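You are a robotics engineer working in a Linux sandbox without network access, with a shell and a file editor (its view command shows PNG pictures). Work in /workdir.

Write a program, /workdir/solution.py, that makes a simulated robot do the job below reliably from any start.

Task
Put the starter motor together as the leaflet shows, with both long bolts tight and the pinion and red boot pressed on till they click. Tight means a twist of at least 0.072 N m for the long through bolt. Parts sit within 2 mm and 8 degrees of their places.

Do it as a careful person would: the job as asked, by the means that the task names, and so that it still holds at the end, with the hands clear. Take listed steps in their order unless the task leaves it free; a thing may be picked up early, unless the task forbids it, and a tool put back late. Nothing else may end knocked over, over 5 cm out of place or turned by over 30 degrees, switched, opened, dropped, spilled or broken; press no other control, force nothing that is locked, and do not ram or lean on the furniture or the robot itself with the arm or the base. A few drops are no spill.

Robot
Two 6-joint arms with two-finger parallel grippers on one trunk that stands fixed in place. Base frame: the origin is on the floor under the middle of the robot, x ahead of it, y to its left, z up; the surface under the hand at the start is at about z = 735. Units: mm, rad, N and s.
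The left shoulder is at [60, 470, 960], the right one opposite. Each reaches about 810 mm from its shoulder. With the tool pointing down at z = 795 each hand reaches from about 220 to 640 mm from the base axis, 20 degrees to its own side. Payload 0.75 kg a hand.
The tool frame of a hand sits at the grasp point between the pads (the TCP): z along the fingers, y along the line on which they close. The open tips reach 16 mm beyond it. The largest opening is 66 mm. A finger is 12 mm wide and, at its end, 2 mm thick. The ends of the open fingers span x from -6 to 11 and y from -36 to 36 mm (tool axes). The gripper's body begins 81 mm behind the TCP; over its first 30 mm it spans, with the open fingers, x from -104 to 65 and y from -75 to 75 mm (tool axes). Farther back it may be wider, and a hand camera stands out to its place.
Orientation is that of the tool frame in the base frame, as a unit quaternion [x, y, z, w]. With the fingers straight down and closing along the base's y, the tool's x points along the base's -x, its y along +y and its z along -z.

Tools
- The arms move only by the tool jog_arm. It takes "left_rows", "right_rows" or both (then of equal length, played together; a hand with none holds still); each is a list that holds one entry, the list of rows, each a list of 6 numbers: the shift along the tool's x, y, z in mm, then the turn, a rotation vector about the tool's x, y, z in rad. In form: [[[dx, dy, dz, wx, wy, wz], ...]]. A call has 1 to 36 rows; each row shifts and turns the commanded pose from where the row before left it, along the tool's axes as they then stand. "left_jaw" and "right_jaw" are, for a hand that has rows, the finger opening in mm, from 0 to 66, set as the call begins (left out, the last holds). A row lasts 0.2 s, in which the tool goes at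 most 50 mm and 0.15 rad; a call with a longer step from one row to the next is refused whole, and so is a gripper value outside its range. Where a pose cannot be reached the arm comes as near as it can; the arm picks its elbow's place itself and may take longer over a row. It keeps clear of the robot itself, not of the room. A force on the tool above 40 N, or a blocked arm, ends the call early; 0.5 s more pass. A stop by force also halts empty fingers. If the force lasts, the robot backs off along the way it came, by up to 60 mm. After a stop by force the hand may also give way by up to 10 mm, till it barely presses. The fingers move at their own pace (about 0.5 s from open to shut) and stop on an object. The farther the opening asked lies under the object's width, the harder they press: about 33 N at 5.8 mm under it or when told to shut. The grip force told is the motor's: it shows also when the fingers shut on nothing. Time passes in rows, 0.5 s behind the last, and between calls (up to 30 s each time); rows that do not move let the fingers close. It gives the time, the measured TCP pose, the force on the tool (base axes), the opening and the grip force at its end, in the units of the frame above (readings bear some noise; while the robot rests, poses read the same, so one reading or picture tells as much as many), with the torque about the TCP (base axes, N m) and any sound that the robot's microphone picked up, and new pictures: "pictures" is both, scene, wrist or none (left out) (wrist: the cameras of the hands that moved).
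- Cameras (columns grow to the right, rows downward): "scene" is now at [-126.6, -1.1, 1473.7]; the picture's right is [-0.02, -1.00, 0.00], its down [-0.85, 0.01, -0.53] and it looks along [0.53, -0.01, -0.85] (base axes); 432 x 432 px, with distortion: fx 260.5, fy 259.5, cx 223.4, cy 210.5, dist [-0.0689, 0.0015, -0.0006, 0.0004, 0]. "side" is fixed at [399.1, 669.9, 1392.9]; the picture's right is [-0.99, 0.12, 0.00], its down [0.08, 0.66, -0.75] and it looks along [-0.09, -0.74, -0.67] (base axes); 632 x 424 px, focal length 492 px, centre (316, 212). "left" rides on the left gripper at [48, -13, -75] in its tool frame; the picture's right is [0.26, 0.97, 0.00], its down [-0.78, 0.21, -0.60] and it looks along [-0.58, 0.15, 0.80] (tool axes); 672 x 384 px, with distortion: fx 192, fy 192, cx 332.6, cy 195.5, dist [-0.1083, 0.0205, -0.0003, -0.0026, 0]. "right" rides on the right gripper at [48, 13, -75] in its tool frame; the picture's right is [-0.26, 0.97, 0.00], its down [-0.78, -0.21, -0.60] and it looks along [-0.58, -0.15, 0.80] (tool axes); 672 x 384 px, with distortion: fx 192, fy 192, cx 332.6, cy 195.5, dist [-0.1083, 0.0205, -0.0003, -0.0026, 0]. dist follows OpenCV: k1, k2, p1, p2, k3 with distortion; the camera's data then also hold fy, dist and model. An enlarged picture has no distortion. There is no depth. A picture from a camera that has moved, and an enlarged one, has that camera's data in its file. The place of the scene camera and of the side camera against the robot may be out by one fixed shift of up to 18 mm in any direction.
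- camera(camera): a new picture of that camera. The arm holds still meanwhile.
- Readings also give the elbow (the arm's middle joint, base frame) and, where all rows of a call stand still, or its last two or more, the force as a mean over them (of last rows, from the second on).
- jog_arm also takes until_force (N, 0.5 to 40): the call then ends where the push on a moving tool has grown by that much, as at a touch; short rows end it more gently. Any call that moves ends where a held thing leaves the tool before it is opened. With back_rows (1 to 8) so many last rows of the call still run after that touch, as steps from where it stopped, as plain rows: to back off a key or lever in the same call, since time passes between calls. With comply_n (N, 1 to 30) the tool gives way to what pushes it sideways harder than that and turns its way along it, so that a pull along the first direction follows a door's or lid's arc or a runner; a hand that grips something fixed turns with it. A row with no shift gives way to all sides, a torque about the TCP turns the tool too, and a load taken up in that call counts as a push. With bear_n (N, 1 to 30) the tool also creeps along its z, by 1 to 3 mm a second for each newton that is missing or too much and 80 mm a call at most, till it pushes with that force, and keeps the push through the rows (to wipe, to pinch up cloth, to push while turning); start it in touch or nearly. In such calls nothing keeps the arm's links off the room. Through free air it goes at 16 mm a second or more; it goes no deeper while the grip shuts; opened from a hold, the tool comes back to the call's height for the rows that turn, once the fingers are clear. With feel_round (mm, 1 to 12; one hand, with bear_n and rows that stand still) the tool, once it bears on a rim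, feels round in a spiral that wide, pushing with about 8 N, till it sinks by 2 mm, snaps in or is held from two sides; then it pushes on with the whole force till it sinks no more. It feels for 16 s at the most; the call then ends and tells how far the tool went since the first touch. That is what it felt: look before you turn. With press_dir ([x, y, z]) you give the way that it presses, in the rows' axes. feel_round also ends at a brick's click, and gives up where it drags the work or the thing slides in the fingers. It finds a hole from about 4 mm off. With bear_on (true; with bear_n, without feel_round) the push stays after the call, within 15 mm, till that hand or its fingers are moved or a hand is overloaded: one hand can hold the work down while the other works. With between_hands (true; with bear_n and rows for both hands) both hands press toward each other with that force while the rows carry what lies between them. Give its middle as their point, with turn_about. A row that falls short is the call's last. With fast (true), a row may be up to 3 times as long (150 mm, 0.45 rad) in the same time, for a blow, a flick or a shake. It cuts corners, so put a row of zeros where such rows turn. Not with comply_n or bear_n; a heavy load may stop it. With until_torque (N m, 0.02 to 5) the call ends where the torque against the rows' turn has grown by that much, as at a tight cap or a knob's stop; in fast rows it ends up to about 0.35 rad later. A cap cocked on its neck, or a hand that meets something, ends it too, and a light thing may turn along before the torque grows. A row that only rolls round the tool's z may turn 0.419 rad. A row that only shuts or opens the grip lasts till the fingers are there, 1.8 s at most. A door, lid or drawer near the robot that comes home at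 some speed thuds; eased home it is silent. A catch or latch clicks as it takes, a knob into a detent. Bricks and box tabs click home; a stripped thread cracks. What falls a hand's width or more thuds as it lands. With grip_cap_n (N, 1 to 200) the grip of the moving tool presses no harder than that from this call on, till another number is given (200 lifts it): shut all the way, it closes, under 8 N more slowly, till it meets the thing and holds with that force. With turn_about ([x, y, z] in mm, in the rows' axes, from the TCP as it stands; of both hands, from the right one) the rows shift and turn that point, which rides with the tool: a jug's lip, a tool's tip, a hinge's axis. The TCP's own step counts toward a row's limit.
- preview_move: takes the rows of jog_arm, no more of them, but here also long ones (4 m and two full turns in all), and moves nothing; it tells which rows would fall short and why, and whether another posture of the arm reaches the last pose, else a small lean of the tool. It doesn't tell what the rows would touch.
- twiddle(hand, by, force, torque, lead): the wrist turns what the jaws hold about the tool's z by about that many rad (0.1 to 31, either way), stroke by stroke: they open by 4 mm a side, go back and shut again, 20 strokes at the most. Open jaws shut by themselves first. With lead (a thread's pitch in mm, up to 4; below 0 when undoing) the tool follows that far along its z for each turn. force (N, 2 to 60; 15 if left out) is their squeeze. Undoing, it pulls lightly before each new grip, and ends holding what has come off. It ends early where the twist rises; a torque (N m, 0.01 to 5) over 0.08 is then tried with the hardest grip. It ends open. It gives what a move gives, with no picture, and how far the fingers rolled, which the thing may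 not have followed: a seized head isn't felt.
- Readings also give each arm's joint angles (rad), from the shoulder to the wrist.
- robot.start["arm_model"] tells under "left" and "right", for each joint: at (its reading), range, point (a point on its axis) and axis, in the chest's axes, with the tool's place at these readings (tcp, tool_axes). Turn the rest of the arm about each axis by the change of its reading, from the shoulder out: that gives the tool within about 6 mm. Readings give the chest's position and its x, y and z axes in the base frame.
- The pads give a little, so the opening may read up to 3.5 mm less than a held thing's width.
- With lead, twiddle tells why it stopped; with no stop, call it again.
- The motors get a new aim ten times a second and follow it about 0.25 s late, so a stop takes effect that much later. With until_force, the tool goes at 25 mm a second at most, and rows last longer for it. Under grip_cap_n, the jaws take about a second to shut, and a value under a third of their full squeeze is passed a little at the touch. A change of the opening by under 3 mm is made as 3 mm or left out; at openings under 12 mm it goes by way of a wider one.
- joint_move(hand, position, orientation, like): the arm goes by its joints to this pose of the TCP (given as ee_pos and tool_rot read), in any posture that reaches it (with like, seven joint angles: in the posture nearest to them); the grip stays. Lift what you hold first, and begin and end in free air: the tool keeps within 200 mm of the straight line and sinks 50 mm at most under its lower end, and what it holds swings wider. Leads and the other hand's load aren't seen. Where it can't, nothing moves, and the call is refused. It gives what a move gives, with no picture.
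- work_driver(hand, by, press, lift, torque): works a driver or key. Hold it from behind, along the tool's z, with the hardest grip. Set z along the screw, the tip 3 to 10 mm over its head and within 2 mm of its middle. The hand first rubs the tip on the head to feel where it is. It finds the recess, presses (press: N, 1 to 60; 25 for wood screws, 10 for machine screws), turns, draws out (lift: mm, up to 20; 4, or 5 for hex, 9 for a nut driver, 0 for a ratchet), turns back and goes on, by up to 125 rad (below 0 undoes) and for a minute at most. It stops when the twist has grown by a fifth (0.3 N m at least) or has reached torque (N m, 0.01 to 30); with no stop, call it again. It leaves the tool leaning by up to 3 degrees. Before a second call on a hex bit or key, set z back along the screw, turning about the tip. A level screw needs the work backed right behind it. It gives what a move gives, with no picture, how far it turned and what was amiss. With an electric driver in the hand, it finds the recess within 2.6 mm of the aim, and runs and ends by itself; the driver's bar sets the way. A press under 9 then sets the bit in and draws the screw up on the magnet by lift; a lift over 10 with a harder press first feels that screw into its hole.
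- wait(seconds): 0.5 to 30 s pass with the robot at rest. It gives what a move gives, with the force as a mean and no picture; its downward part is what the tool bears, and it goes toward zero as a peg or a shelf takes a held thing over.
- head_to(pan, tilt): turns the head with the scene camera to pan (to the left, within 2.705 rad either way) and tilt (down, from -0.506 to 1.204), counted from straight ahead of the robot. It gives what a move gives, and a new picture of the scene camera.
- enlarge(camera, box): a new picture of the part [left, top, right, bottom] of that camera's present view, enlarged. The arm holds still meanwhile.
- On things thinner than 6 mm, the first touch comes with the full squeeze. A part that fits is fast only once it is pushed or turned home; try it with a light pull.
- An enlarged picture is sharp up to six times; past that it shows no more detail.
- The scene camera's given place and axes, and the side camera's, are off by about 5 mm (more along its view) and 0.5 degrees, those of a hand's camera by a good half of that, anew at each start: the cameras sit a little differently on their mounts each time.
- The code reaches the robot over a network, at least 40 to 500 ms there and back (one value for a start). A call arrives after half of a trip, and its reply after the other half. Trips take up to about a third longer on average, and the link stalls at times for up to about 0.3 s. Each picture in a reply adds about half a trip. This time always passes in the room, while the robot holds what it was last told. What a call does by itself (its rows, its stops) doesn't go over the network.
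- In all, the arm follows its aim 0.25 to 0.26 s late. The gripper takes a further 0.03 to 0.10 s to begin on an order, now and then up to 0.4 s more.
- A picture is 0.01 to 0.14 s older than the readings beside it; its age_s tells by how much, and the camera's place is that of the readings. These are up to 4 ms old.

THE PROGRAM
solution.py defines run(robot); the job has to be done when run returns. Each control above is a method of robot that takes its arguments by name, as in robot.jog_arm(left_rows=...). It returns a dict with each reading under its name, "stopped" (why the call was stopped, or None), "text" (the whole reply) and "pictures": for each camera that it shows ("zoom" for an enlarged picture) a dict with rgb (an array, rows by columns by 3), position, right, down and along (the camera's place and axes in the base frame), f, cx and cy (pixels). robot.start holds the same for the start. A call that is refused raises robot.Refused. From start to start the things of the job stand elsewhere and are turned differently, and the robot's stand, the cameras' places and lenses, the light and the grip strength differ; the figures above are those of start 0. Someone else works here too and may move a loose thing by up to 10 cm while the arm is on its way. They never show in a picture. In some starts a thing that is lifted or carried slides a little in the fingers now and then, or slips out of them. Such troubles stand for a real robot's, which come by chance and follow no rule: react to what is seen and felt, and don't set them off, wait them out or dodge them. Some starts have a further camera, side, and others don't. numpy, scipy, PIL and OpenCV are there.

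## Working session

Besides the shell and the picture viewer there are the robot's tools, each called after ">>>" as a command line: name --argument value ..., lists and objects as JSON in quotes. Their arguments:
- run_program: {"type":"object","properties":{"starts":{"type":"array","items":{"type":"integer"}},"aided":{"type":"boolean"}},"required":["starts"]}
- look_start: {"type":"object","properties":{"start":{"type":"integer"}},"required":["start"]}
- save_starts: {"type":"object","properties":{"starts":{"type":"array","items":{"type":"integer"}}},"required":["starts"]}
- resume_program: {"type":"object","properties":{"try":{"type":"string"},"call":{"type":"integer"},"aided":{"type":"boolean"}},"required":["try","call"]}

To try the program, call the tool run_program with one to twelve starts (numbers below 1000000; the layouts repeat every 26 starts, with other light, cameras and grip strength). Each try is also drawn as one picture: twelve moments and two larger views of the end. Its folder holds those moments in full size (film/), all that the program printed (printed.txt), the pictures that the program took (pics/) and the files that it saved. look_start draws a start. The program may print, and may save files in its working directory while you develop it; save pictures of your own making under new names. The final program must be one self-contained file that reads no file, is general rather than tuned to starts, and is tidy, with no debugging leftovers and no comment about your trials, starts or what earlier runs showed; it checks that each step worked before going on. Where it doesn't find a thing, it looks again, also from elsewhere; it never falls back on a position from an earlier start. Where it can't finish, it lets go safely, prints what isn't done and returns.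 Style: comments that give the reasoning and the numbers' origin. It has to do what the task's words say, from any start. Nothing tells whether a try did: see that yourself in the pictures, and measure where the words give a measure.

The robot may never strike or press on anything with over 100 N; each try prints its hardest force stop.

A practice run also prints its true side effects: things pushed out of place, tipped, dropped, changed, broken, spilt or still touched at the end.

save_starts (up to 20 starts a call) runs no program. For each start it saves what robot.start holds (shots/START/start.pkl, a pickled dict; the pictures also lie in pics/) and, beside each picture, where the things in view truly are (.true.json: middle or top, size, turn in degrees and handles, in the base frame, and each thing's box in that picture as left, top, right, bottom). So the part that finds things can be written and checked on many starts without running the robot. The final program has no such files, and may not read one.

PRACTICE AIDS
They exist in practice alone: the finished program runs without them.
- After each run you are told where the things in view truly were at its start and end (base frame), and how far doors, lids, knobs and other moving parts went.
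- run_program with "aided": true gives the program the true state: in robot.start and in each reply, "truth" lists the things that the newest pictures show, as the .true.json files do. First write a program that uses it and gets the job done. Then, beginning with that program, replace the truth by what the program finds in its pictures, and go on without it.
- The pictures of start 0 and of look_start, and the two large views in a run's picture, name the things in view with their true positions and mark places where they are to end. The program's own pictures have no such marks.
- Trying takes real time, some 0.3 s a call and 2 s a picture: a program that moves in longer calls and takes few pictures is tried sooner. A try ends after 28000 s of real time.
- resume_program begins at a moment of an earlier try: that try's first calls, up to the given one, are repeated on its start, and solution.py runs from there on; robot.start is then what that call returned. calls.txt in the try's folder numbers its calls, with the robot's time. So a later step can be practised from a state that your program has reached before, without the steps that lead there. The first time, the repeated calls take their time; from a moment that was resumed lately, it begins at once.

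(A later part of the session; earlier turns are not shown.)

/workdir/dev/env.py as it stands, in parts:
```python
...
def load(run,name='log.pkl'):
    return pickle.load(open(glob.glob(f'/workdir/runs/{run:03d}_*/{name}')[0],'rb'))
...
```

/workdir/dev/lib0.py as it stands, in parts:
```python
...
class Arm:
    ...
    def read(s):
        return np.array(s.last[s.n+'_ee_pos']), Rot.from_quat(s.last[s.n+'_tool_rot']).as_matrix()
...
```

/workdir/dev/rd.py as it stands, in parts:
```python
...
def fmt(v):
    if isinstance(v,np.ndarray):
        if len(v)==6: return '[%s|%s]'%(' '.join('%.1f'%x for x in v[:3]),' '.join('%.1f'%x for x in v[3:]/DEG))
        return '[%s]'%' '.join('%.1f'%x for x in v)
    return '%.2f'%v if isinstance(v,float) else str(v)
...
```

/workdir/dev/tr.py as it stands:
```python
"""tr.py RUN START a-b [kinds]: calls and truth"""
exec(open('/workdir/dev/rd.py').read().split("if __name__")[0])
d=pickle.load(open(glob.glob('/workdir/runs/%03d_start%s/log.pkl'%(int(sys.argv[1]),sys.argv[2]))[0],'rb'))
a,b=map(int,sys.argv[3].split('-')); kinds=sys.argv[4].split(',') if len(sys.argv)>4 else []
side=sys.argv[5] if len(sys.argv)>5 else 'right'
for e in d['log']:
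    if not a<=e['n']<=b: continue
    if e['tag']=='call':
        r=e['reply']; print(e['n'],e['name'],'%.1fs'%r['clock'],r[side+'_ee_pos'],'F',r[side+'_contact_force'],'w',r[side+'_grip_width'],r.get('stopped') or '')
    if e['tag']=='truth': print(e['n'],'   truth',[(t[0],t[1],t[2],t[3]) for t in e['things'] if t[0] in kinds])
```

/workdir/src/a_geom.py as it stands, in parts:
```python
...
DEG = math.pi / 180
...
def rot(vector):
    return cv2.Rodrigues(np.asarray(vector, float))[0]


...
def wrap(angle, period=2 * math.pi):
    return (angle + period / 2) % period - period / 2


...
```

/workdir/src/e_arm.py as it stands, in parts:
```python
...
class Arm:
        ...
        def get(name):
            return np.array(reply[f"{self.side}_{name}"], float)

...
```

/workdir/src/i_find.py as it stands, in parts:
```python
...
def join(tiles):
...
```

```bash
cd /workdir && cat dev/th.py; for s in 35 65 29 34; do echo == $s; python3 dev/th.py 61 $s | cut -c1-1500; done
```

```text
"""th.py RUN START [a-b]: each bolt's true turn against the bracket, whenever it changes"""
exec(open('/workdir/dev/rd.py').read().split("if __name__")[0])
d=pickle.load(open(glob.glob('/workdir/runs/%03d_start%s/log.pkl'%(int(sys.argv[1]),sys.argv[2]))[0],'rb'))
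a,b=(map(int,sys.argv[3].split('-')) if len(sys.argv)>3 else (0,1e9))
last={}; out={1:[],-1:[]}; marks={1:'',-1:''}
for e in d['log']:
    if not a<=e['n']<=b: continue
    if e['tag']=='note' and e['what']=='stroke': marks[int(np.sign(e['y']))]+={.3:'s',.05:'n',.01:'w'}.get(e['twist'],'?')
    if e['tag']!='truth': continue
    T=e['things']; br=[t for t in T if t[0]=='bracket']; c=[t for t in T if t[0]=='cover']
    if not br or not c: continue
    w=rot(Z*(br[0][2]+90)*DEG)@Y
    for t in T:
        if t[0]=='bolt' and np.linalg.norm((np.array(t[1])-c[0][1])[:2])<40 and t[1][2]<795:
            s=int(np.sign((np.array(t[1])-c[0][1])@w)); th=(br[0][2]-t[2])%360
            if s not in last or abs(wrap(th-last[s],360))>=2 or marks[s]:
                out[s].append('%s%d:%.0f'%(marks[s],e['n'],th)); last[s]=th; marks[s]=''
for s in out: print('+-'[s<0],' '.join(out[s]))
== 35
+ 500:42 s580:345 s587:286 s600:227 s610:170 s624:108 s635:50 s643:354 n861:45 w871:68 n884:73 w903:77 w923:81
- 555:355 580:353 600:351 624:349 635:347 643:339 s667:274 s682:214 s693:154 s701:95 s713:35 s726:337 s735:279 n744:338 n755:8 w767:19 w779:44 n792:45 w805:48 n813:49 w827:69 w836:70 w955:69
== 65
+ 439:9 474:34 494:19 502:13 510:7 522:357 531:353 540:351 s581:291 s590:227 s603:166 s611:106 s620:38 s634:338 s648:282 n657:341 n669:26 n676:48 w689:61 n703:61 w718:65 w734:70 w827:70
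- 474:3 s494:298 s502:232 s510:166 s522:100 s531:34 s540:324 s555:262 n761:317 n772:357 n782:16 w794:22 w805:31
== 29
+ 448:15 s507:317 s516:256 s527:197 s537:139 s546:82 s554:24 s564:328 609:326 n744:7 w763:15 n777:18 n799:21 w813:24 w831:27 w847:29 w864:31 w884:34 w904:35 w924:37 w932:38 w952:40 w974:41 w994:44 w1014:44
- 487:9 507:13 516:2 527:346 554:344 564:348 s585:280 s593:216 s601:157 s609:94 s621:34 s634:336 s643:281 n653:339 n663:3 w675:16 w685:22 w694:28 w708:32 w719:39 952:37 w1046:38
== 34
+ 483:321 s639:260 s649:198 s657:113 s668:52 s715:353 s726:293 s755:195 n781:251 w800:289 w817:327 n825:2 n835:20 n856:22 n869:27 w880:32 w896:67 n907:66 w917:68 n935:67 w954:88 w970:88 n1002:94 w1022:108 1039:106 w1072:135 n1091:136 w1111:155 w1125:170 1146:162 1157:155 w1543:156
- 521:9 s546:290 s558:231 s572:170 s582:111 s596:52 s608:353 s619:294 1022:292 1039:289 1091:286 1125:282 n1146:323 n1157:357 w1167:25 n1181:25 w1191:39 n1208:37 n1218:39 w1232:46 w1249:50 1250:47 n1268:43 w1288:45 w1308:43 w1330:42 w1350:42 n1369:38 n1388:37 w1408:36 w1428:28 w1448:35 w1470:37 w1490:42 w1510:42 1543:30
```

```bash
cd /workdir && sed -n 1,210p src/c_view.py | grep -n "def \|class " ; sed -n '/^def edge_pixels/,/^def match/p' src/c_view.py | head -120; grep -n "crept" src/*.py; sed -n '/^class Part/,/^class Room/p' src/g_room.py
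```

```text
7:def camera_pose(picture):
12:class View:
15:    def __init__(self, picture, T=None):
26:    def eye(self):
30:    def matrix(self):
33:    def reduced(self, factor):
41:    def project(self, points):
53:    def rays(self, pixels):
59:    def at_height(self, pixels, z):
63:    def mask(self, body, others=()):
75:    def shows(self, points, margin=0):
80:    def scale(self, point):
84:    def slopes(self, blur):
96:    def strength(self, pixels, normals, blur):
113:def edge_pixels(view, T, points, tangents):
120:def saturate(strength):
124:def nearest_edges(view, pixels, normals, reach, blur):
137:def best_shift(view, pixels, normals, radius, step, blur):
146:def pixel_jacobian(view, world, normals, pivot):
153:class Fit(NamedTuple):
160:    def evidence(self):
165:def fit_edges(solids, T, views, spread, others=(), start=4.0, anchor=None):
191:def slide_to_edges(solids, T, view, radius, others=()):
206:def match(solids, guesses, view, doubt, spread, others, keep=2, start=8):
def edge_pixels(view, T, points, tangents):
    world = apply(T, points)
    pixels = view.project(world)
    run = unit(view.project(world + 0.05 * tangents @ T[:3, :3].T) - pixels)
    return pixels, np.c_[-run[:, 1], run[:, 0]]


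def saturate(strength):
    return strength ** 2 / (strength ** 2 + EDGE_LEVEL ** 2)


def nearest_edges(view, pixels, normals, reach, blur):
    """For each edge point: the offset along its normal to the likeliest edge
    in the picture within about `reach` pixels, and a weight for it."""
    offsets = np.arange(-math.ceil(2.5 * reach + 1), math.ceil(2.5 * reach + 1) + 0.1, 0.5)
    s = view.strength(pixels[:, None] + offsets[None, :, None] * normals[:, None], normals, blur)
    left, mid, right = s[:, :-2], s[:, 1:-1], s[:, 2:]
    peak = (mid > left) & (mid >= right)
    where = offsets[1:-1] + 0.25 * (left - right) / np.minimum(left - 2 * mid + right, -1e-9) * peak
    weight = peak * saturate(mid) * np.exp(-0.5 * (where / reach) ** 2)
    total = weight.sum(1) + 1e-9
    return (weight * where).sum(1) / total, total / (total + 0.3)


def best_shift(view, pixels, normals, radius, step, blur):
    """The shift of the whole outline that lays it best on edges, and its score."""
    ticks = np.arange(-math.ceil(radius / step), math.ceil(radius / step) + 1) * step
    shifts = np.stack(np.meshgrid(ticks, ticks), -1).reshape(-1, 2)
    shifts = shifts[np.linalg.norm(shifts, axis=1) <= radius + step / 2][:32000]
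    score = saturate(view.strength(pixels[:, None] + shifts[None], normals, blur)).mean(0)
    return shifts[score.argmax()], score.max()


def pixel_jacobian(view, world, normals, pivot):
    """How far each edge point moves along its normal for each part of a step."""
    base = view.project(world)
    gradient = np.stack([((view.project(world + 0.01 * d) - base) * normals).sum(1) for d in (X, Y, Z)], 1) / 0.01
    return np.hstack([gradient, np.cross(world - pivot, gradient)])


class Fit(NamedTuple):
    T: np.ndarray
    share: float  # of the model's visible edges, found in the picture
    length: float  # of those edges, in pixels
    covariance: np.ndarray

    @property
    def evidence(self):
        """Edges found count for the pose, edges missed against it."""
        return (self.share - CHANCE) * self.length


def fit_edges(solids, T, views, spread, others=(), start=4.0, anchor=None):
    """Refine the pose T of a body on the edges in the views. spread: how far
    (3 mm, 3 rad, along the world's axes) the pose may lie from the anchor; start: how many pixels."""
    anchor = T if anchor is None else anchor
    prior = np.diag(1 / np.square(spread)) if np.ndim(spread) == 1 else np.linalg.inv(spread)
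    reaches = [r for r in (12.0, 8.0, 5.5, 4.0, 2.8, 2.0, 1.4, 1.0) if r <= start] + [0.8]
    for stage, reach in enumerate(reaches):
        if stage % 3 == 0:
            edges = [visible_edges(solids, T, v, 3 / v.scale(T[:3, 3]), others) for v in views]
        for _ in range(2):
            H, g, found = prior.copy(), prior @ gap(T, anchor), np.zeros(0)
            for view, (points, tangents) in zip(views, edges):
                if len(points) < 8:
                    continue
                pixels, normals = edge_pixels(view, T, points, tangents)
                offset, weight = nearest_edges(view, pixels, normals, reach, 1.0 if reach < 3 else 2.0)
                J = pixel_jacobian(view, apply(T, points), normals, T[:3, 3])
                # Neighbouring points err together, so each counts as if 1.5 px unsure.
                w = weight / max(1.5, reach) ** 2
                H += J.T @ (J * w[:, None])
                g += J.T @ (w * offset)
                found = np.r_[found, weight]
            T = nudge(T, np.linalg.solve(H, g))
    return Fit(T, found.sum() / max(len(found), 1), 3 * len(found), np.linalg.inv(H))


def slide_to_edges(solids, T, view, radius, others=()):
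    """Move T across the line of sight, by up to radius mm, to where its edges fit best."""
    scale = view.scale(T[:3, 3])
    points, tangents = visible_edges(solids, T, view, 5 / scale, others)
    if len(points) < 8:
        return T, -np.inf
    every = max(1, len(points) // 250)
    pixels, normals = edge_pixels(view, T, points[::every], tangents[::every])
    step = max(1.5, radius * scale / 30)
    shift, score = best_shift(view, pixels, normals, radius * scale, step, 2.0 if step < 3 else 3.0)
    centre = apply(T, points.mean(0))
    old, new = view.rays([view.project(centre), view.project(centre) + shift])
    return nudge(T, np.r_[(new - old) * np.linalg.norm(centre - view.eye), 0, 0, 0]), (score - 1.5 * CHANCE) * len(points)


def match(solids, guesses, view, doubt, spread, others, keep=2, start=8):
src/g_room.py:20:        self.crept = []  # of a bolt: how far it turned in each stroke since the fingers began to slip
src/n_job.py:170:            stroke = WRING if bolt.crept else NUDGE
src/n_job.py:174:                bolt.crept = [] if turned > 0.7 * rolled else bolt.crept + [turned]
src/n_job.py:175:            twist = 0.9 * SLIP_PER_N * seat.squeeze + TWIST_PER_RAD * sum(bolt.crept[1:])
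src/n_job.py:177:            if len(bolt.crept) >= 3 and twist >= 1.25 * TIGHT:
class Part:
    def __init__(self, kind):
        self.kind = kind
        self.T = None  # its pose, as last seen
        self.in_motor = None  # its pose in the bracket's frame, once it is fitted
        self.mishaps = []  # (arm, tool axes) of the grasps that did not hold
        self.crept = []  # of a bolt: how far it turned in each stroke since the fingers began to slip

    @property
    def body(self):
        return self.kind.solids, self.T

    @property
    def centre(self):
        return apply(self.T, self.kind.middle)


class Room:
```

```bash
cd /workdir && cat dev/tq.py; python3 dev/tq.py 61 | cut -c1-900; python3 dev/rd.py 61 34 770-1130 | grep -E "nip|turned|stroke|trouble" | cut -c1-150 | head -80
```

```text
"""tq.py RUN: wrist torque about the tool axis at the end of each stroke's roll calls"""
exec(open('/workdir/dev/rd.py').read().split("if __name__")[0])
for run in sys.argv[1:]:
  for s,d in loads(int(run)).items():
    L=d['log']; R={.3:[],.05:[],.01:[]}; sq=[]
    for i,e in enumerate(L):
        if e['tag']=='note' and e['what']=='stroke':
            calls=[c for c in L[max(0,i-6):i] if c['tag']=='call'][-(2 if e['twist']==.01 else 1):]
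            side=min(('left','right'),key=lambda k:calls[-1]['reply'][k+'_grip_width'])
            for c in calls:
                r=c['reply']; z=Rotation.from_quat(r[side+'_tool_rot']).as_matrix()[:,2]
                R[e['twist']].append(-np.dot(r[side+'_wrist_torque'],z)); sq.append(r[side+'_grip_force'])
    if not sq: continue
    print(run,s,'grip %.1f'%np.median(sq))
    for k,v in R.items(): print('   ',k,'mean %.3f sd %.3f'%(np.mean(v),np.std(v)),' '.join('%d'%round(100*x) for x in v))
61 29 grip 23.0
    0.3 mean 0.056 sd 0.038 2 4 4 2 1 2 2 13 10 11 3 5 6 9
    0.05 mean 0.097 sd 0.011 9 11 9 8 11
    0.01 mean 0.101 sd 0.028 12 5 6 11 7 13 12 13 6 7 10 10 11 16 13 14 13 6 11 11 9 11 7 10 12 14 11 11 14 7 9 8 9 13 11 11 4 8
61 34 grip 32.9
    0.3 mean 0.054 sd 0.068 27 0 -1 0 5 2 5 8 3 11 9 4 2 3
    0.05 mean 0.119 sd 0.030 4 15 11 14 14 7 9 13 14 15 13 15 14 9 13 10 12
    0.01 mean 0.133 sd 0.041 9 5 4 10 18 6 11 11 14 7 11 13 22 16 5 11 15 16 14 17 6 16 8 15 19 18 12 8 18 12 13 19 12 19 17 17 14 13 12 15 17 16 10 15 13 14 16 18 16 12 13 11
61 35 grip 33.0
    0.3 mean 0.015 sd 0.013 1 2 3 3 2 1 2 1 1 1 1 -1 0 5
    0.05 mean 0.117 sd 0.035 6 13 14 17 8 12
    0.01 mean 0.103 sd 0.030 11 7 8 10 11 15 12 7 12 17 7 12 5 10 9 14 8 10
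61 65 grip 33.0
    0.3 mean 0.025 sd 0.033 -2 2 3 6 2 9 1 6 1 1 -2 7 3 -2
    0.05 mean 0.126 sd 0.046 7 11 13 16 6 18 17
    0.01 mean 0.131 sd 0.024 16 16 16 16 13 11 11 13 9 14 10 13
776 1356s nip bolt [0.4 0.1 -0.4] width=7.60 819.58
778 1362s stroke bolt twist=0.05 ended=None turned=1.04 F=[4.7 6.5 18.9] width=7.60 y=34.00
782 1365s turned bolt by=22.00 twist=0.08
794 1384s nip bolt [-0.7 0.3 -1.9] width=7.30 819.58
797 1401s stroke bolt twist=0.01 ended=None turned=0.71 F=[6.9 7.0 26.8] width=7.30 y=34.00
801 1404s turned bolt by=-14.00 twist=0.06
811 1421s nip bolt [0.4 -0.2 -0.6] width=7.60 819.58
814 1438s stroke bolt twist=0.01 ended=None turned=0.70 F=[0.2 -2.1 19.4] width=7.60 y=34.00
818 1442s turned bolt by=30.00 twist=0.08
820 1446s nip bolt [0.0 0.3 -0.6] width=7.60 819.58
822 1452s stroke bolt twist=0.05 ended=None turned=1.03 F=[0.9 -1.5 20.1] width=7.60 y=34.00
826 1454s turned bolt by=43.00 twist=0.08
830 1462s nip bolt [-0.5 0.2 -0.5] width=7.60 819.58
832 1467s stroke bolt twist=0.05 ended=None turned=1.03 F=[1.0 1.4 22.0] width=7.60 y=34.00
836 1470s turned bolt by=58.00 twist=0.08
849 1490s nip bolt [-0.8 -0.3 -0.9] width=7.30 819.58
851 1495s stroke bolt twist=0.05 ended=None turned=1.03 F=[-2.2 -2.4 23.5] width=7.60 y=34.00
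857 1502s turned bolt by=56.00 twist=0.08
864 1514s nip bolt [0.4 0.7 -0.6] width=7.60 819.58
866 1520s stroke bolt twist=0.05 ended=None turned=1.02 F=[4.6 6.8 20.2] width=7.60 y=34.00
870 1523s turned bolt by=2.00 twist=0.08
874 1530s nip bolt [0.4 0.4 -0.8] width=7.60 819.58
877 1548s stroke bolt twist=0.01 ended=None turned=0.70 F=[-0.6 -2.2 20.2] width=7.60 y=34.00
881 1550s turned bolt by=-7.00 twist=0.07
890 1566s nip bolt [-0.3 0.1 -0.4] width=7.80 819.58
893 1582s stroke bolt twist=0.01 ended=None turned=0.70 F=[9.3 9.0 26.8] width=7.80 y=34.00
897 1585s turned bolt by=36.00 twist=0.08
902 1594s nip bolt [0.2 0.1 -0.7] width=7.60 819.58
904 1600s stroke bolt twist=0.05 ended=None turned=1.02 F=[1.4 -3.6 19.2] width=7.60 y=34.00
908 1602s turned bolt by=9.00 twist=0.08
911 1608s nip bolt [0.7 0.0 -0.9] width=7.60 819.58
914 1625s stroke bolt twist=0.01 ended=None turned=0.70 F=[5.5 4.1 30.1] width=7.60 y=34.00
918 1628s turned bolt by=42.00 twist=0.08
928 1643s nip bolt [0.3 1.1 -0.7] width=7.60 819.58
930 1649s stroke bolt twist=0.05 ended=None turned=1.03 F=[-6.0 -9.5 18.0] width=7.60 y=34.00
936 1656s turned bolt by=-10.00 twist=0.08
948 1677s nip bolt [0.7 1.4 -0.5] width=7.60 819.58
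951 1694s stroke bolt twist=0.01 ended=None turned=0.69 F=[-4.3 -3.9 22.7] width=7.60 y=34.00
955 1696s turned bolt by=18.00 twist=0.10
964 1711s nip bolt [0.3 -0.4 -0.3] width=7.30 819.58
967 1728s stroke bolt twist=0.01 ended=None turned=0.69 F=[4.4 4.8 24.8] width=7.30 y=34.00
971 1730s turned bolt by=73.00 twist=0.08
971 1730s trouble  why=the right arm cannot reach
997 1771s nip bolt [0.7 0.5 -0.1] width=7.60 819.94
999 1777s stroke bolt twist=0.05 ended=None turned=1.03 F=[-1.8 -1.7 17.1] width=7.60 y=34.00
1003 1779s turned bolt by=6.00 twist=0.08
1016 1799s nip bolt [-0.4 -0.3 -0.1] width=7.60 819.94
1019 1816s stroke bolt twist=0.01 ended=None turned=0.69 F=[4.3 4.0 27.6] width=7.30 y=34.00
1023 1818s turned bolt by=15.00 twist=0.10
1036 1839s nip bolt [-0.5 -0.2 -3.7] width=0.00 819.94
1039 1842s trouble  why=the right arm cannot reach
1066 1888s nip bolt [0.1 0.4 -1.6] width=7.60 820.20
1069 1904s stroke bolt twist=0.01 ended=None turned=0.70 F=[4.4 -3.7 24.3] width=7.60 y=34.00
1073 1906s turned bolt by=38.00 twist=0.08
1086 1927s nip bolt [-0.7 -0.3 -1.8] width=7.30 820.20
1088 1932s stroke bolt twist=0.05 ended=None turned=1.04 F=[6.6 -8.0 18.4] width=7.30 y=34.00
1092 1935s turned bolt by=-6.00 twist=0.08
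1105 1955s nip bolt [-0.5 0.0 -2.2] width=7.30 820.20
1108 1972s stroke bolt twist=0.01 ended=None turned=0.70 F=[4.9 -6.6 28.0] width=7.30 y=34.00
1112 1974s turned bolt by=14.00 twist=0.10
1119 1985s nip bolt [0.2 -0.1 -1.7] width=7.30 820.20
1122 2002s stroke bolt twist=0.01 ended=None turned=0.70 F=[0.6 -3.0 28.6] width=7.60 y=34.00
1126 2004s turned bolt by=19.00 twist=0.13
```

```bash
cd /workdir && cat > dev/st.py <<'E'
"""st.py RUN START: per tightening stroke, what truly turned"""
exec(open('/workdir/dev/rd.py').read().split("if __name__")[0])
def strokes(d):
    L=d['log']; out=[]
    def state(e,s):
        T=e['things']; br=[t for t in T if t[0]=='bracket']; c=[t for t in T if t[0]=='cover']
        if not br or not c: return
        w=rot(Z*(br[0][2]+90)*DEG)@Y
        for t in T:
            if t[0]=='bolt' and np.linalg.norm((np.array(t[1])-c[0][1])[:2])<40 and t[1][2]<795 and np.sign((np.array(t[1])-c[0][1])@w)==s:
                return br[0][2],t[2],np.array(t[1]),np.array(br[0][1])
    for i,e in enumerate(L):
        if e['tag']=='note' and e['what']=='stroke':
            s=np.sign(e['y'])
            b=next((state(x,s) for x in L[i::-1] if x['tag']=='truth' and state(x,s)),None); a=next((state(x,s) for x in L[i:] if x['tag']=='truth' and state(x,s)),None)
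            if a is None or b is None: continue
            calls=[c for c in L[max(0,i-6):i] if c['tag']=='call'][-(2 if e['twist']==.01 else 1):]
            side=min(('left','right'),key=lambda k:calls[-1]['reply'][k+'_grip_width']); r=calls[-1]['reply']
            z=Rotation.from_quat(r[side+'_tool_rot']).as_matrix()[:,2]
            nip=next(x for x in L[i::-1] if x['tag']=='note' and x['what']=='nip')
            st=nip['state']['arms'][side=='right']
            out.append(dict(n=e['n'],s=s,kind={.3:'s',.05:'n',.01:'w'}.get(e['twist'],'?'),side=side,rolled=e['turned']/DEG,motor=wrap(b[0]-a[0],360),bolt=wrap(b[1]-a[1]-e['turned']/DEG/2,360)+e['turned']/DEG/2,
              moved=np.linalg.norm((a[2]-b[2])[:2]),tq=[-np.dot(c['reply'][side+'_wrist_torque'],z) for c in calls],F=e['F'],w=(nip['width'],e['width']),miss=nip['miss'],tilt=math.acos(-z[2])/DEG,
              reach=np.linalg.norm(np.array(r[side+'_ee_pos'])-200*z-[60,470*(1 if side=='left' else -1),960]),zz=r[side+'_ee_pos'][2]))
    return out
if __name__=='__main__':
    d=pickle.load(open(glob.glob('/workdir/runs/%03d_start%s/log.pkl'%(int(sys.argv[1]),sys.argv[2]))[0],'rb'))
    for o in strokes(d):
        print('%4d %+d %s %s roll %3.0f bolt %4.0f motor %3.0f rel %4.0f moved %2.0f tq %s Fz %4.1f w %s miss %s tilt %.0f reach %.0f z %.1f'%(o['n'],o['s'],o['kind'],o['side'][0],o['rolled'],o['bolt'],o['motor'],o['bolt']-o['motor'],o['moved'],' '.join('%2.0f'%(100*t) for t in o['tq']).ljust(5),o['F'][2],o['w'],fmt(o['miss']),o['tilt'],o['reach'],o['zz']))
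E
python3 dev/st.py 61 34; python3 dev/st.py 61 35 | grep -v " s "
```

```text
 542 -1 s r roll 301 bolt  285 motor   4 rel  281 moved  3 tq 27    Fz 11.4 w (7.8, 7.8) miss [-0.2 0.7 0.5] tilt 2 reach 573 z 838.0
 554 -1 s r roll 302 bolt  302 motor   1 rel  301 moved  1 tq -0    Fz  7.9 w (7.8, 7.8) miss [0.3 0.0 0.1] tilt 2 reach 572 z 838.4
 568 -1 s r roll 302 bolt  301 motor   2 rel  299 moved  2 tq -1    Fz  6.9 w (7.8, 7.8) miss [0.1 0.8 -0.2] tilt 2 reach 572 z 838.4
 578 -1 s r roll 302 bolt  303 motor   2 rel  301 moved  2 tq  0    Fz  9.6 w (7.8, 7.8) miss [-0.1 0.1 0.0] tilt 2 reach 570 z 838.2
 592 -1 s r roll 302 bolt  303 motor   2 rel  301 moved  3 tq  5    Fz 10.1 w (7.8, 7.8) miss [0.3 0.3 0.5] tilt 2 reach 571 z 838.2
 604 -1 s r roll 302 bolt  303 motor   2 rel  301 moved  2 tq  2    Fz  8.9 w (7.8, 7.8) miss [-0.3 0.7 -0.5] tilt 2 reach 571 z 838.7
 615 -1 s r roll 303 bolt  303 motor   2 rel  301 moved  2 tq  5    Fz 11.7 w (7.8, 7.8) miss [0.6 0.2 0.3] tilt 2 reach 570 z 837.8
 635 +1 s l roll 301 bolt  300 motor   1 rel  299 moved  0 tq  8    Fz 12.1 w (7.8, 7.8) miss [-0.2 -0.3 -0.1] tilt 4 reach 560 z 834.4
 645 +1 s l roll 301 bolt  300 motor   2 rel  298 moved  1 tq  3    Fz 11.4 w (7.8, 7.6) miss [0.3 -0.1 -0.0] tilt 4 reach 560 z 834.4
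 653 +1 s l roll 302 bolt  300 motor  25 rel  275 moved  2 tq 11    Fz  9.7 w (7.8, 7.8) miss [-0.6 0.6 0.1] tilt 4 reach 559 z 834.5
 664 +1 s l roll 302 bolt  310 motor  11 rel  299 moved 17 tq  9    Fz 13.1 w (7.8, 7.8) miss [-0.4 0.2 0.4] tilt 4 reach 557 z 834.5
 711 +1 s l roll 302 bolt  301 motor   0 rel  301 moved  0 tq  4    Fz  9.7 w (7.8, 7.8) miss [0.6 0.1 -0.4] tilt 5 reach 592 z 834.5
 722 +1 s l roll 303 bolt  312 motor  12 rel  300 moved 22 tq  2    Fz 11.3 w (7.8, 7.8) miss [0.1 -0.2 -0.5] tilt 5 reach 593 z 834.5
 751 +1 s r roll 304 bolt  301 motor  39 rel  262 moved  4 tq  3    Fz 12.4 w (7.8, 7.8) miss [-1.0 1.0 -0.3] tilt 5 reach 591 z 837.9
 778 +1 n r roll  60 bolt   56 motor   0 rel   56 moved  1 tq  4    Fz 18.9 w (7.6, 7.6) miss [0.4 0.1 -0.4] tilt 5 reach 593 z 837.9
 797 +1 w r roll  41 bolt   39 motor   1 rel   38 moved  4 tq  9  5 Fz 26.8 w (7.3, 7.3) miss [-0.7 0.3 -1.9] tilt 4 reach 597 z 838.6
 814 +1 w r roll  40 bolt   38 motor   0 rel   38 moved  0 tq  4 10 Fz 19.4 w (7.6, 7.6) miss [0.4 -0.2 -0.6] tilt 4 reach 598 z 838.3
 822 +1 n r roll  59 bolt   34 motor  -1 rel   35 moved  1 tq 15    Fz 20.1 w (7.6, 7.6) miss [0.0 0.3 -0.6] tilt 4 reach 599 z 838.4
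 832 +1 n r roll  59 bolt   18 motor   0 rel   18 moved  1 tq 11    Fz 22.0 w (7.6, 7.6) miss [-0.5 0.2 -0.5] tilt 3 reach 598 z 837.5
 851 +1 n r roll  59 bolt    3 motor   1 rel    2 moved  1 tq 14    Fz 23.5 w (7.3, 7.6) miss [-0.8 -0.3 -0.9] tilt 4 reach 592 z 837.8
 866 +1 n r roll  59 bolt    4 motor  -1 rel    5 moved  2 tq 14    Fz 20.2 w (7.6, 7.6) miss [0.4 0.7 -0.6] tilt 4 reach 593 z 837.5
 877 +1 w r roll  40 bolt    5 motor   0 rel    5 moved  1 tq 18  6 Fz 20.2 w (7.6, 7.6) miss [0.4 0.4 -0.8] tilt 4 reach 598 z 838.3
 893 +1 w r roll  40 bolt   34 motor  -1 rel   35 moved  1 tq 11 11 Fz 26.8 w (7.8, 7.8) miss [-0.3 0.1 -0.4] tilt 4 reach 601 z 837.9
 904 +1 n r roll  58 bolt   -2 motor  -1 rel   -1 moved  0 tq  7    Fz 19.2 w (7.6, 7.6) miss [0.2 0.1 -0.7] tilt 4 reach 602 z 838.3
 914 +1 w r roll  40 bolt    2 motor   0 rel    2 moved  0 tq 14  7 Fz 30.1 w (7.6, 7.6) miss [0.7 0.0 -0.9] tilt 3 reach 601 z 838.1
 930 +1 n r roll  59 bolt   -2 motor  -1 rel   -1 moved  1 tq  9    Fz 18.0 w (7.6, 7.6) miss [0.3 1.1 -0.7] tilt 3 reach 599 z 837.9
 951 +1 w r roll  40 bolt   20 motor  -1 rel   21 moved  2 tq 11 13 Fz 22.7 w (7.6, 7.6) miss [0.7 1.4 -0.5] tilt 4 reach 598 z 837.5
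 967 +1 w r roll  40 bolt   -4 motor  -4 rel    0 moved  3 tq 22 16 Fz 24.8 w (7.3, 7.3) miss [0.3 -0.4 -0.3] tilt 4 reach 601 z 838.1
 999 +1 n r roll  59 bolt    5 motor  -1 rel    6 moved  3 tq 13    Fz 17.1 w (7.6, 7.6) miss [0.7 0.5 -0.1] tilt 6 reach 593 z 837.7
1019 +1 w r roll  40 bolt   11 motor  -3 rel   14 moved  2 tq  5 11 Fz 27.6 w (7.6, 7.3) miss [-0.4 -0.3 -0.1] tilt 7 reach 597 z 838.5
1069 +1 w l roll  40 bolt   30 motor   1 rel   29 moved  1 tq 15 16 Fz 24.3 w (7.6, 7.6) miss [0.1 0.4 -1.6] tilt 8 reach 587 z 834.1
1088 +1 n l roll  59 bolt    0 motor  -1 rel    1 moved  1 tq 14    Fz 18.4 w (7.3, 7.3) miss [-0.7 -0.3 -1.8] tilt 8 reach 588 z 834.5
1108 +1 w l roll  40 bolt   18 motor  -1 rel   19 moved  1 tq 14 17 Fz 28.0 w (7.3, 7.3) miss [-0.5 0.0 -2.2] tilt 8 reach 588 z 834.6
1122 +1 w l roll  40 bolt   15 motor   0 rel   15 moved  2 tq  6 16 Fz 28.6 w (7.3, 7.6) miss [0.2 -0.1 -1.7] tilt 7 reach 590 z 834.7
1143 -1 n l roll  59 bolt   51 motor  10 rel   41 moved  1 tq 15    Fz 20.9 w (7.8, 7.8) miss [0.5 -0.1 -0.6] tilt 4 reach 556 z 834.3
1154 -1 n l roll  59 bolt   36 motor   2 rel   34 moved  1 tq 13    Fz 19.8 w (7.6, 7.8) miss [0.0 0.1 -0.4] tilt 3 reach 557 z 834.1
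1164 -1 w l roll  40 bolt   30 motor   2 rel   28 moved  1 tq  8 15 Fz 25.9 w (7.8, 7.8) miss [-0.0 0.1 -0.6] tilt 4 reach 557 z 834.2
1178 -1 n l roll  59 bolt   -0 motor   0 rel   -0 moved  1 tq 15    Fz 24.2 w (7.8, 7.8) miss [-0.2 0.5 -0.5] tilt 4 reach 557 z 834.2
1188 -1 w l roll  40 bolt   15 motor   1 rel   14 moved  1 tq 19 18 Fz 30.1 w (7.8, 7.6) miss [-0.2 0.5 -0.5] tilt 4 reach 557 z 834.3
1203 -1 n l roll  58 bolt   -3 motor  -1 rel   -2 moved  1 tq 14    Fz 20.0 w (7.8, 7.8) miss [-0.1 0.4 -0.2] tilt 4 reach 557 z 834.2
1215 -1 n l roll  59 bolt   16 motor  14 rel    2 moved  1 tq  9    Fz 17.2 w (7.6, 7.8) miss [-0.1 -0.2 -0.3] tilt 4 reach 556 z 834.2
1229 -1 w l roll  40 bolt    9 motor   2 rel    7 moved  1 tq 12  8 Fz 27.8 w (7.8, 7.8) miss [-0.1 -0.1 -0.5] tilt 3 reach 555 z 834.2
1246 -1 w l roll  40 bolt    7 motor   2 rel    5 moved  0 tq 18 12 Fz 28.3 w (7.8, 7.8) miss [-0.6 0.3 -0.6] tilt 3 reach 555 z 834.2
1265 -1 n l roll  59 bolt   -4 motor   0 rel   -4 moved  0 tq 13    Fz 22.9 w (7.6, 7.8) miss [0.2 0.2 -0.3] tilt 4 reach 557 z 834.1
1285 -1 w l roll  40 bolt    3 motor   1 rel    2 moved  2 tq 13 19 Fz 29.4 w (7.8, 7.8) miss [-0.2 0.3 -0.4] tilt 4 reach 558 z 834.0
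1305 -1 w l roll  40 bolt   -1 motor   1 rel   -2 moved  0 tq 12 19 Fz 26.1 w (7.6, 7.8) miss [-0.2 0.4 -0.3] tilt 4 reach 558 z 834.2
1325 -1 w l roll  40 bolt   -1 motor  -1 rel    0 moved  1 tq 17 17 Fz 22.4 w (7.6, 7.8) miss [0.1 0.4 -0.4] tilt 4 reach 558 z 834.3
1347 -1 w l roll  40 bolt    1 motor   1 rel    0 moved  0 tq 14 13 Fz 28.0 w (7.6, 7.8) miss [-0.0 -1.1 -0.5] tilt 4 reach 556 z 834.1
1366 -1 n l roll  59 bolt    1 motor   5 rel   -4 moved  1 tq 10    Fz 22.9 w (7.8, 7.8) miss [0.6 -0.8 -0.4] tilt 4 reach 557 z 834.2
1385 -1 n l roll  59 bolt   -1 motor   0 rel   -1 moved  0 tq 12    Fz 20.3 w (7.8, 7.8) miss [-0.3 -0.2 -0.5] tilt 4 reach 557 z 834.1
1405 -1 w l roll  40 bolt    1 motor   2 rel   -1 moved  1 tq 12 15 Fz 26.4 w (7.8, 7.8) miss [-0.3 0.3 -0.5] tilt 3 reach 561 z 833.9
1425 -1 w l roll  40 bolt   -7 motor   1 rel   -8 moved  1 tq 17 16 Fz 27.1 w (7.3, 7.6) miss [-0.1 0.9 -0.9] tilt 3 reach 562 z 834.9
1445 -1 w l roll  40 bolt    8 motor   1 rel    7 moved  1 tq 10 15 Fz 26.2 w (7.8, 7.8) miss [-0.6 0.5 -0.7] tilt 4 reach 561 z 834.0
1465 -1 w l roll  40 bolt    2 motor   0 rel    2 moved  1 tq 13 14 Fz 29.8 w (7.6, 7.8) miss [-0.0 1.3 -0.3] tilt 4 reach 561 z 834.3
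1487 -1 w l roll  40 bolt    5 motor   0 rel    5 moved  1 tq 16 18 Fz 25.0 w (7.6, 7.8) miss [-0.5 0.4 -0.4] tilt 4 reach 559 z 834.2
1507 -1 w l roll  40 bolt    3 motor   3 rel    0 moved  1 tq 16 12 Fz 22.9 w (7.8, 7.8) miss [-1.1 0.2 -0.4] tilt 4 reach 558 z 834.3
1540 +1 w r roll  39 bolt   -0 motor   0 rel   -0 moved  2 tq 13 11 Fz 28.9 w (7.6, 7.3) miss [0.5 0.4 -0.6] tilt 2 reach 578 z 838.4
 741 -1 n l roll  59 bolt   61 motor   2 rel   59 moved  3 tq  6    Fz 18.3 w (7.7, 7.7) miss [-0.4 -0.1 -0.0] tilt 1 reach 554 z 838.4
 752 -1 n l roll  59 bolt   31 motor   1 rel   30 moved  1 tq 13    Fz 19.8 w (7.5, 7.5) miss [0.0 -0.5 -0.4] tilt 1 reach 553 z 839.2
 764 -1 w l roll  40 bolt   11 motor   0 rel   11 moved  1 tq 11  7 Fz 20.8 w (7.5, 7.5) miss [0.0 0.4 -0.6] tilt 2 reach 555 z 839.2
 776 -1 w l roll  40 bolt   24 motor  -1 rel   25 moved  2 tq  8 10 Fz 24.5 w (7.7, 7.7) miss [-0.2 0.0 0.0] tilt 2 reach 557 z 838.3
 789 -1 n l roll  59 bolt   -1 motor  -2 rel    1 moved  2 tq 14    Fz 22.5 w (7.5, 7.7) miss [0.5 0.1 -0.5] tilt 2 reach 560 z 839.3
 800 -1 w l roll  40 bolt    2 motor  -1 rel    3 moved  3 tq 11 15 Fz 23.7 w (7.7, 7.5) miss [0.7 0.6 -0.6] tilt 2 reach 560 z 839.0
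 810 -1 n l roll  59 bolt    3 motor   2 rel    1 moved  3 tq 17    Fz 13.9 w (7.5, 7.3) miss [-0.8 0.1 -0.9] tilt 2 reach 559 z 839.1
 824 -1 w l roll  40 bolt   21 motor   1 rel   20 moved  0 tq 12  7 Fz 23.8 w (7.7, 7.9) miss [0.4 -0.1 -0.1] tilt 2 reach 559 z 838.4
 833 -1 w l roll  39 bolt    1 motor   0 rel    1 moved  1 tq 12 17 Fz 25.5 w (7.7, 7.5) miss [0.2 -0.2 -0.4] tilt 1 reach 560 z 839.2
 858 +1 n l roll  59 bolt   50 motor  -1 rel   51 moved  2 tq  8    Fz 13.4 w (7.7, 7.7) miss [0.2 0.1 0.0] tilt 1 reach 513 z 838.3
 868 +1 w l roll  41 bolt   23 motor   0 rel   23 moved  1 tq  7 12 Fz 21.8 w (7.7, 7.7) miss [0.5 0.2 0.1] tilt 2 reach 513 z 838.2
 881 +1 n l roll  59 bolt    4 motor  -1 rel    5 moved  1 tq 12    Fz 14.7 w (7.7, 7.9) miss [0.2 0.0 0.2] tilt 1 reach 512 z 838.0
 900 +1 w l roll  40 bolt    5 motor   1 rel    4 moved  0 tq  5 10 Fz 26.4 w (7.5, 7.5) miss [0.1 0.3 -0.2] tilt 2 reach 516 z 838.9
 920 +1 w l roll  40 bolt    5 motor   1 rel    4 moved  1 tq  9 14 Fz 25.4 w (7.7, 7.7) miss [0.0 0.3 -0.0] tilt 2 reach 515 z 838.1
 952 -1 w l roll  41 bolt   -1 motor   0 rel   -1 moved  1 tq  8 10 Fz 17.0 w (7.5, 7.5) miss [0.2 0.1 -1.5] tilt 2 reach 555 z 838.9
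```

```bash
cd /workdir; ls runs | tr '\n' ' ' | cut -c1-3000
```

```text
003_start0 004_start0 005_start0 006_start0 007_start0 008_start0 009_start0 010_start0 011_start0 011_start1 011_start2 011_start3 012_start0 013_start2 014_start2 015_start2 016_start1 017_start0 017_start1 017_start2 018_start13 018_start18 018_start20 018_start24 018_start3 018_start7 018_start8 018_start9 019_start0 019_start10 019_start11 019_start12 019_start14 019_start15 019_start17 019_start2 019_start4 019_start5 019_start6 019_start8 020_start0 020_start2 020_start4 021_start1 021_start13 021_start3 021_start5 021_start8 021_start9 022_start0 022_start2 022_start4 023_start0 023_start2 023_start4 024_start2 025_start2 026_start2 027_start2 028_start2 029_start2 030_start2 031_start2 032_start0 032_start2 032_start4 033_start2 034_start2 035_start2 036_start2 037_start2 038_start2 039_start2 040_start2 041_start2 042_start2 043_start2 044_start2 045_start2 046_start2 047_start16 047_start26 047_start27 047_start29 047_start32 047_start39 048_start27 049_start27 050_start27 051_start27 052_start27 053_start27 054_start27 055_start27 056_start1 056_start32 056_start39 056_start8 057_start26 058_start26 059_start10 059_start20 059_start24 059_start29 059_start8 059_start9 060_start29 060_start33 060_start43 060_start65 061_start29 061_start34 061_start35 061_start65 
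```

```bash
cd /workdir && ls runs/061_start35; cat runs/061_start35/printed.txt | tail -20; ls -la runs/061_start35/pics | head -5; python3 - <<'E'
import json,glob
f=sorted(glob.glob('/workdir/runs/061_start35/**/*.true.json',recursive=True)); print(len(f), f[-3:])
E
```

```text
calls.txt
film
film.png
log.pkl
pics
printed.txt
solution.py
Setback: the left arm stopped: stopped in row 2 (left hand): the force on the tool passed its limit at 40 N (the readings are from after the stop); the commanded pose is now the measured one.
Setback: the fingers shut to 0.0 mm on the seal ring.
DONE
cpu 269
total 77272
drwxr-xr-x 2 agent agent  20480 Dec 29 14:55 .
drwxr-xr-x 4 agent agent   4096 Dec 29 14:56 ..
-rw-r--r-- 1 agent agent    274 Jan  1  1970 000_left.json
-rw-r--r-- 1 agent agent 334794 Jan  1  1970 000_left.png
0 []
```

```bash
cd /workdir && for r in 047_start27 047_start16 047_start26 047_start29 047_start32 047_start39 048_start27 049_start27 050_start27 051_start27 052_start27 053_start27 054_start27 055_start27 056_start1 056_start32 056_start39 056_start8 057_start26 058_start26 059_start10 059_start20 059_start24 059_start29 059_start8 059_start9 060_start29 060_start33 060_start43 060_start65; do n=${r%%_*}; s=${r##*start}; o=$(python3 dev/th.py $((10#$n)) $s 2>/dev/null | cut -c1-420); if [ ${#o} -gt 8 ]; then echo "== $r"; echo "$o"; fi; done
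```

```text
== 059_start10
+ 440:320 482:310
- 482:320
== 059_start24
+ 462:320 ?542:282 ?551:330 ?566:17 ?578:280 ?593:326 ?606:22 ?628:66 ?647:262 ?657:307 ?667:149 ?677:195 ?690:290 ?702:336 ?720:89 ?730:135 ?743:214 ?756:260 ?767:8 ?779:54 ?804:15 ?815:22 832:20 ?884:35 ?904:71 936:69 1004:67 ?1021:56 1089:53
- 499:334 ?524:138 1028:140
== 059_start29
+ 461:307 485:302 ?504:337 ?513:24 ?527:86 ?541:118 ?552:157 ?564:196 ?576:236 ?589:274 ?600:312 ?611:352 ?623:30 ?634:68 n647:83 ?658:121 n674:135 ?687:174 n706:187 ?723:224 ?742:314 ?755:0 ?773:320 ?783:283 ?791:243 ?799:204 ?814:343 ?825:17 848:15 ?919:28 ?939:32 ?959:66 ?1011:84 ?1047:96 ?1067:105 1099:103 1147:101 ?1167:111 1183:109 1215:107 1247:104
- 423:338 ?485:215 1047:217
== 059_start8
+ 457:337 ?568:237 ?577:267 ?588:307 ?599:347 ?611:27 ?622:43 ?636:82 ?650:98 ?661:136 ?673:152 ?687:190 ?696:147 ?709:39 ?721:85 ?732:48 ?745:10 ?757:271 ?777:317 ?798:8 ?808:11 ?824:51 ?836:90 858:88 ?925:84 ?943:81 ?953:94 ?1010:99 1062:97 ?1093:96 ?1102:100 ?1111:104 ?1123:143 ?1134:172 1143:170 ?1159:171 1180:168 1220:166 1252:164 1323:162 1659:160
- 498:335 ?527:289 ?536:249 ?550:123 1030:121 1102:119 ?1180:80 ?1190:77 ?1201:119 ?1220:114 ?1229:157 ?1240:115 ?1252:286 ?1295:321 ?1305:0 ?1316:39 ?1336:76 ?1352:91 ?1362:129 ?1375:142 ?1402:179 ?1412:192 ?1425:228 ?1445:232 ?1465:232 ?1486:269 ?1497:307 ?1510:336 ?1524:338
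== 060_start43
+ 532:22 s594:323 s603:264 s616:206 s626:148 s638:90 s651:33 s662:338 782:336 n837:21 n846:25 w855:42 w866:48
- 572:8 s686:308 s694:250 s703:190 s719:131 s731:72 s745:11 s759:311 n769:9 n782:54 n790:59 w803:63 w811:76 w890:77
```

```bash
cd /workdir && python3 dev/rd.py 61 35 238-275 | cut -c1-200; python3 dev/tr.py 61 35 243-270 ring left | cut -c1-200; cat dev/f4.py | head -30; grep -n "MOST_TILT" src/*.py
```

```text
242 441s motor brack [0.8 -1.2 -0.3|-0.2 -0.1 0.3] 0.59
243 441s inspect armat [-0.8 0.6 0.8|0.1 0.6 0.1] free=[-0.8 1.0 1.0|0.3 0.6 -0.2] free_share=0.48 0.49
243 441s begin  task=7
245 449s locate ring 0.67
245 449s plan ring cost=1.57 arm=left lean=6
247 456s pregrasp ring 0.63
250 461s grasp ring [0.0 -0.1 0.4]
252 464s shut ring width=1.80
253 jog_arm {} ['stopped in row 2 (left hand): the force on the tool passed its limit at 40 N (the readings are from after the ']
253 465s trouble  why=the left arm stopped: stopped in row 2 (left hand): the force on the tool passed its limit at 40 N (the readings are from after the stop); the commanded pose is now the measured 
268 490s locate ring 0.67
268 490s plan ring cost=1.36 arm=left lean=6
270 496s pregrasp ring 0.61
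275 504s grasp ring [-0.0 0.5 0.4]
243    truth [('ring', [355.0, 275.0, 754.0], -90.0, 0)]
244 jog_arm 449.1s [362.6, 274.9, 820.0] F [0.9, -0.2, -0.1] w 66.0 
245    truth [('ring', [355.0, 275.0, 754.0], -90.0, 0)]
246 jog_arm 456.1s [328.8, 272.2, 781.5] F [-0.5, 1.5, -1.5] w 12.5 
247    truth [('ring', [355.0, 275.0, 754.0], -90.0, 0)]
248 jog_arm 458.1s [328.5, 271.5, 776.4] F [-1.9, 1.7, -1.1] w 12.5 
249 jog_arm 459.6s [328.8, 270.5, 770.7] F [-1.1, 0.7, -0.5] w 12.5 
250 jog_arm 461.1s [329.2, 271.5, 770.7] F [-0.5, 0.6, -0.2] w 12.5 
251 jog_arm 462.2s [329.1, 271.4, 770.9] F [-2.0, 2.3, 5.4] w 1.5 
252 jog_arm 463.5s [329.2, 271.2, 771.2] F [-2.4, 0.5, 6.9] w 1.8 
253 jog_arm 464.6s [328.8, 270.9, 772.7] F [-0.4, 0.8, -0.2] w 0.0 stopped in row 2 (left hand): the force on the tool passed its limit at 40 N (the readings are from after the stop); the commanded po
254 jog_arm 465.9s [328.8, 270.9, 772.7] F [-1.4, 0.5, 0.0] w 0.0 
255 jog_arm 467.5s [328.9, 271.2, 772.7] F [0.6, -0.2, 0.3] w 7.9 
256 joint_move 468.4s [328.8, 271.0, 772.7] F [-0.8, -1.1, -0.9] w 7.9 
257 jog_arm 470.5s [327.8, 270.9, 790.7] F [1.3, 0.1, -0.5] w 7.9 
258 jog_arm 474.3s [308.6, 509.3, 961.3] F [0.9, -1.0, 0.7] w 66.0 
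259    truth [('ring', [357.0, 271.0, 754.0], -97.0, 0)]
260    truth [('ring', [357.0, 271.0, 754.0], -97.0, 0)]
261    truth [('ring', [357.0, 271.0, 754.0], -97.0, 0)]
262    truth [('ring', [357.0, 271.0, 754.0], -97.0, 0)]
263    truth [('ring', [357.0, 271.0, 754.0], -97.0, 0)]
264    truth [('ring', [357.0, 271.0, 754.0], -97.0, 0)]
265    truth [('ring', [357.0, 271.0, 754.0], -97.0, 0)]
266    truth [('ring', [357.0, 271.0, 754.0], -97.0, 0)]
267 jog_arm 490.4s [362.5, 271.6, 818.6] F [-0.4, 0.5, 0.2] w 66.0 
268    truth [('ring', [357.0, 271.0, 754.0], -97.0, 0)]
269 jog_arm 496.3s [362.6, 249.8, 781.6] F [-1.8, 0.9, -0.5] w 12.8 
270    truth [('ring', [357.0, 271.0, 754.0], -97.0, 0)]
exec(open('/workdir/dev/rd.py').read().split("if __name__")[0])
import time
class Fake:
    Refused=RuntimeError
    def __init__(s,start): s.start=start
def job_at(run,s,n):
    d=pickle.load(open('/workdir/runs/%03d_start%d/log.pkl'%(run,s),'rb'))
    n=max(e['n'] for e in d['log'] if 'state' in e and e['n']<=n)
    return resume_job(Fake(d['start']),'%03d_start%d'%(run,s),n)[1]
def show(p): return p and '%s lean %d cost %.1f tilt %.0f'%(p.arm.side,p.grasp.lean,p.cost,math.degrees(math.acos(-(p.target@p.grasp.T)[2,2])))
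if __name__=='__main__':
    j=job_at(59,9,147); part=[p for p in j.room.parts if p.kind is BRUSH][0]
    part.T=nudge(j.course(STEPS[2],0),np.r_[.3,-2.8,4.8,-46.4*DEG,0,0]); print(part.T[:3,3],j.bracket.T[:3,3])
    P=Planner(j.room,j.arms,part); w=j.wish(BRUSH); print('brush',show(P.move(part.T,*w)),show(P.detour(part.centre,*w)))
    j=job_at(59,10,441); part=[p for p in j.room.parts if p.kind is BOLT and p.in_motor is None][0]
    w=j.wish(BOLT); p=Planner(j.room,j.arms,part).move(part.T,*w); print('bolt in block',show(p),(p.target@p.grasp.T)[:3,0])
    part.T=nudge(j.course(STEPS[10],0),np.r_[-1.9,-3.8,.8,-4.5*DEG,3.2*DEG,0])
    P=Planner(j.room,j.arms,part); print('bolt askew',show(P.move(part.T,*w)))
    for yaw in (0,90,180,270):
        part.T=pose((420,-170,749.5))@spin(yaw*DEG)@pose(axes=rot(Y*91.5*DEG))@pose(-BOLT.middle); t=time.time()
        P=Planner(j.room,j.arms,part); print('lying',yaw,show(P.move(part.T,*w)),show(P.detour(part.centre,*w)),'%.0fs'%(time.time()-t))
    import collections; M=collections.defaultdict(list)
    for f in glob.glob('/workdir/runs/05[69]*/log.pkl')+glob.glob('/workdir/runs/047*/log.pkl'):
        for e in pickle.load(open(f,'rb'))['log']:
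            if e.get('what')=='inspect' and e['share']>.35 and e['off'][2]<1.8: M[e['kind']].append(np.hypot(*e['off'][:2]))
    for k,v in M.items(): print(k,np.sort(v)[-4:])
src/g_room.py:11:MOST_TILT = 58 * DEG  # of a hand that grips something; beyond it the hand's body meets the bench
src/g_room.py:103:        if angle_between(T[:3, 2], -Z) > MOST_TILT + 10 * DEG:
src/j_plan.py:112:        leaning = sum(np.where(tilt < MOST_TILT, (tilt / (28 * DEG)) ** 2, np.inf) for tilt in tilts)
```

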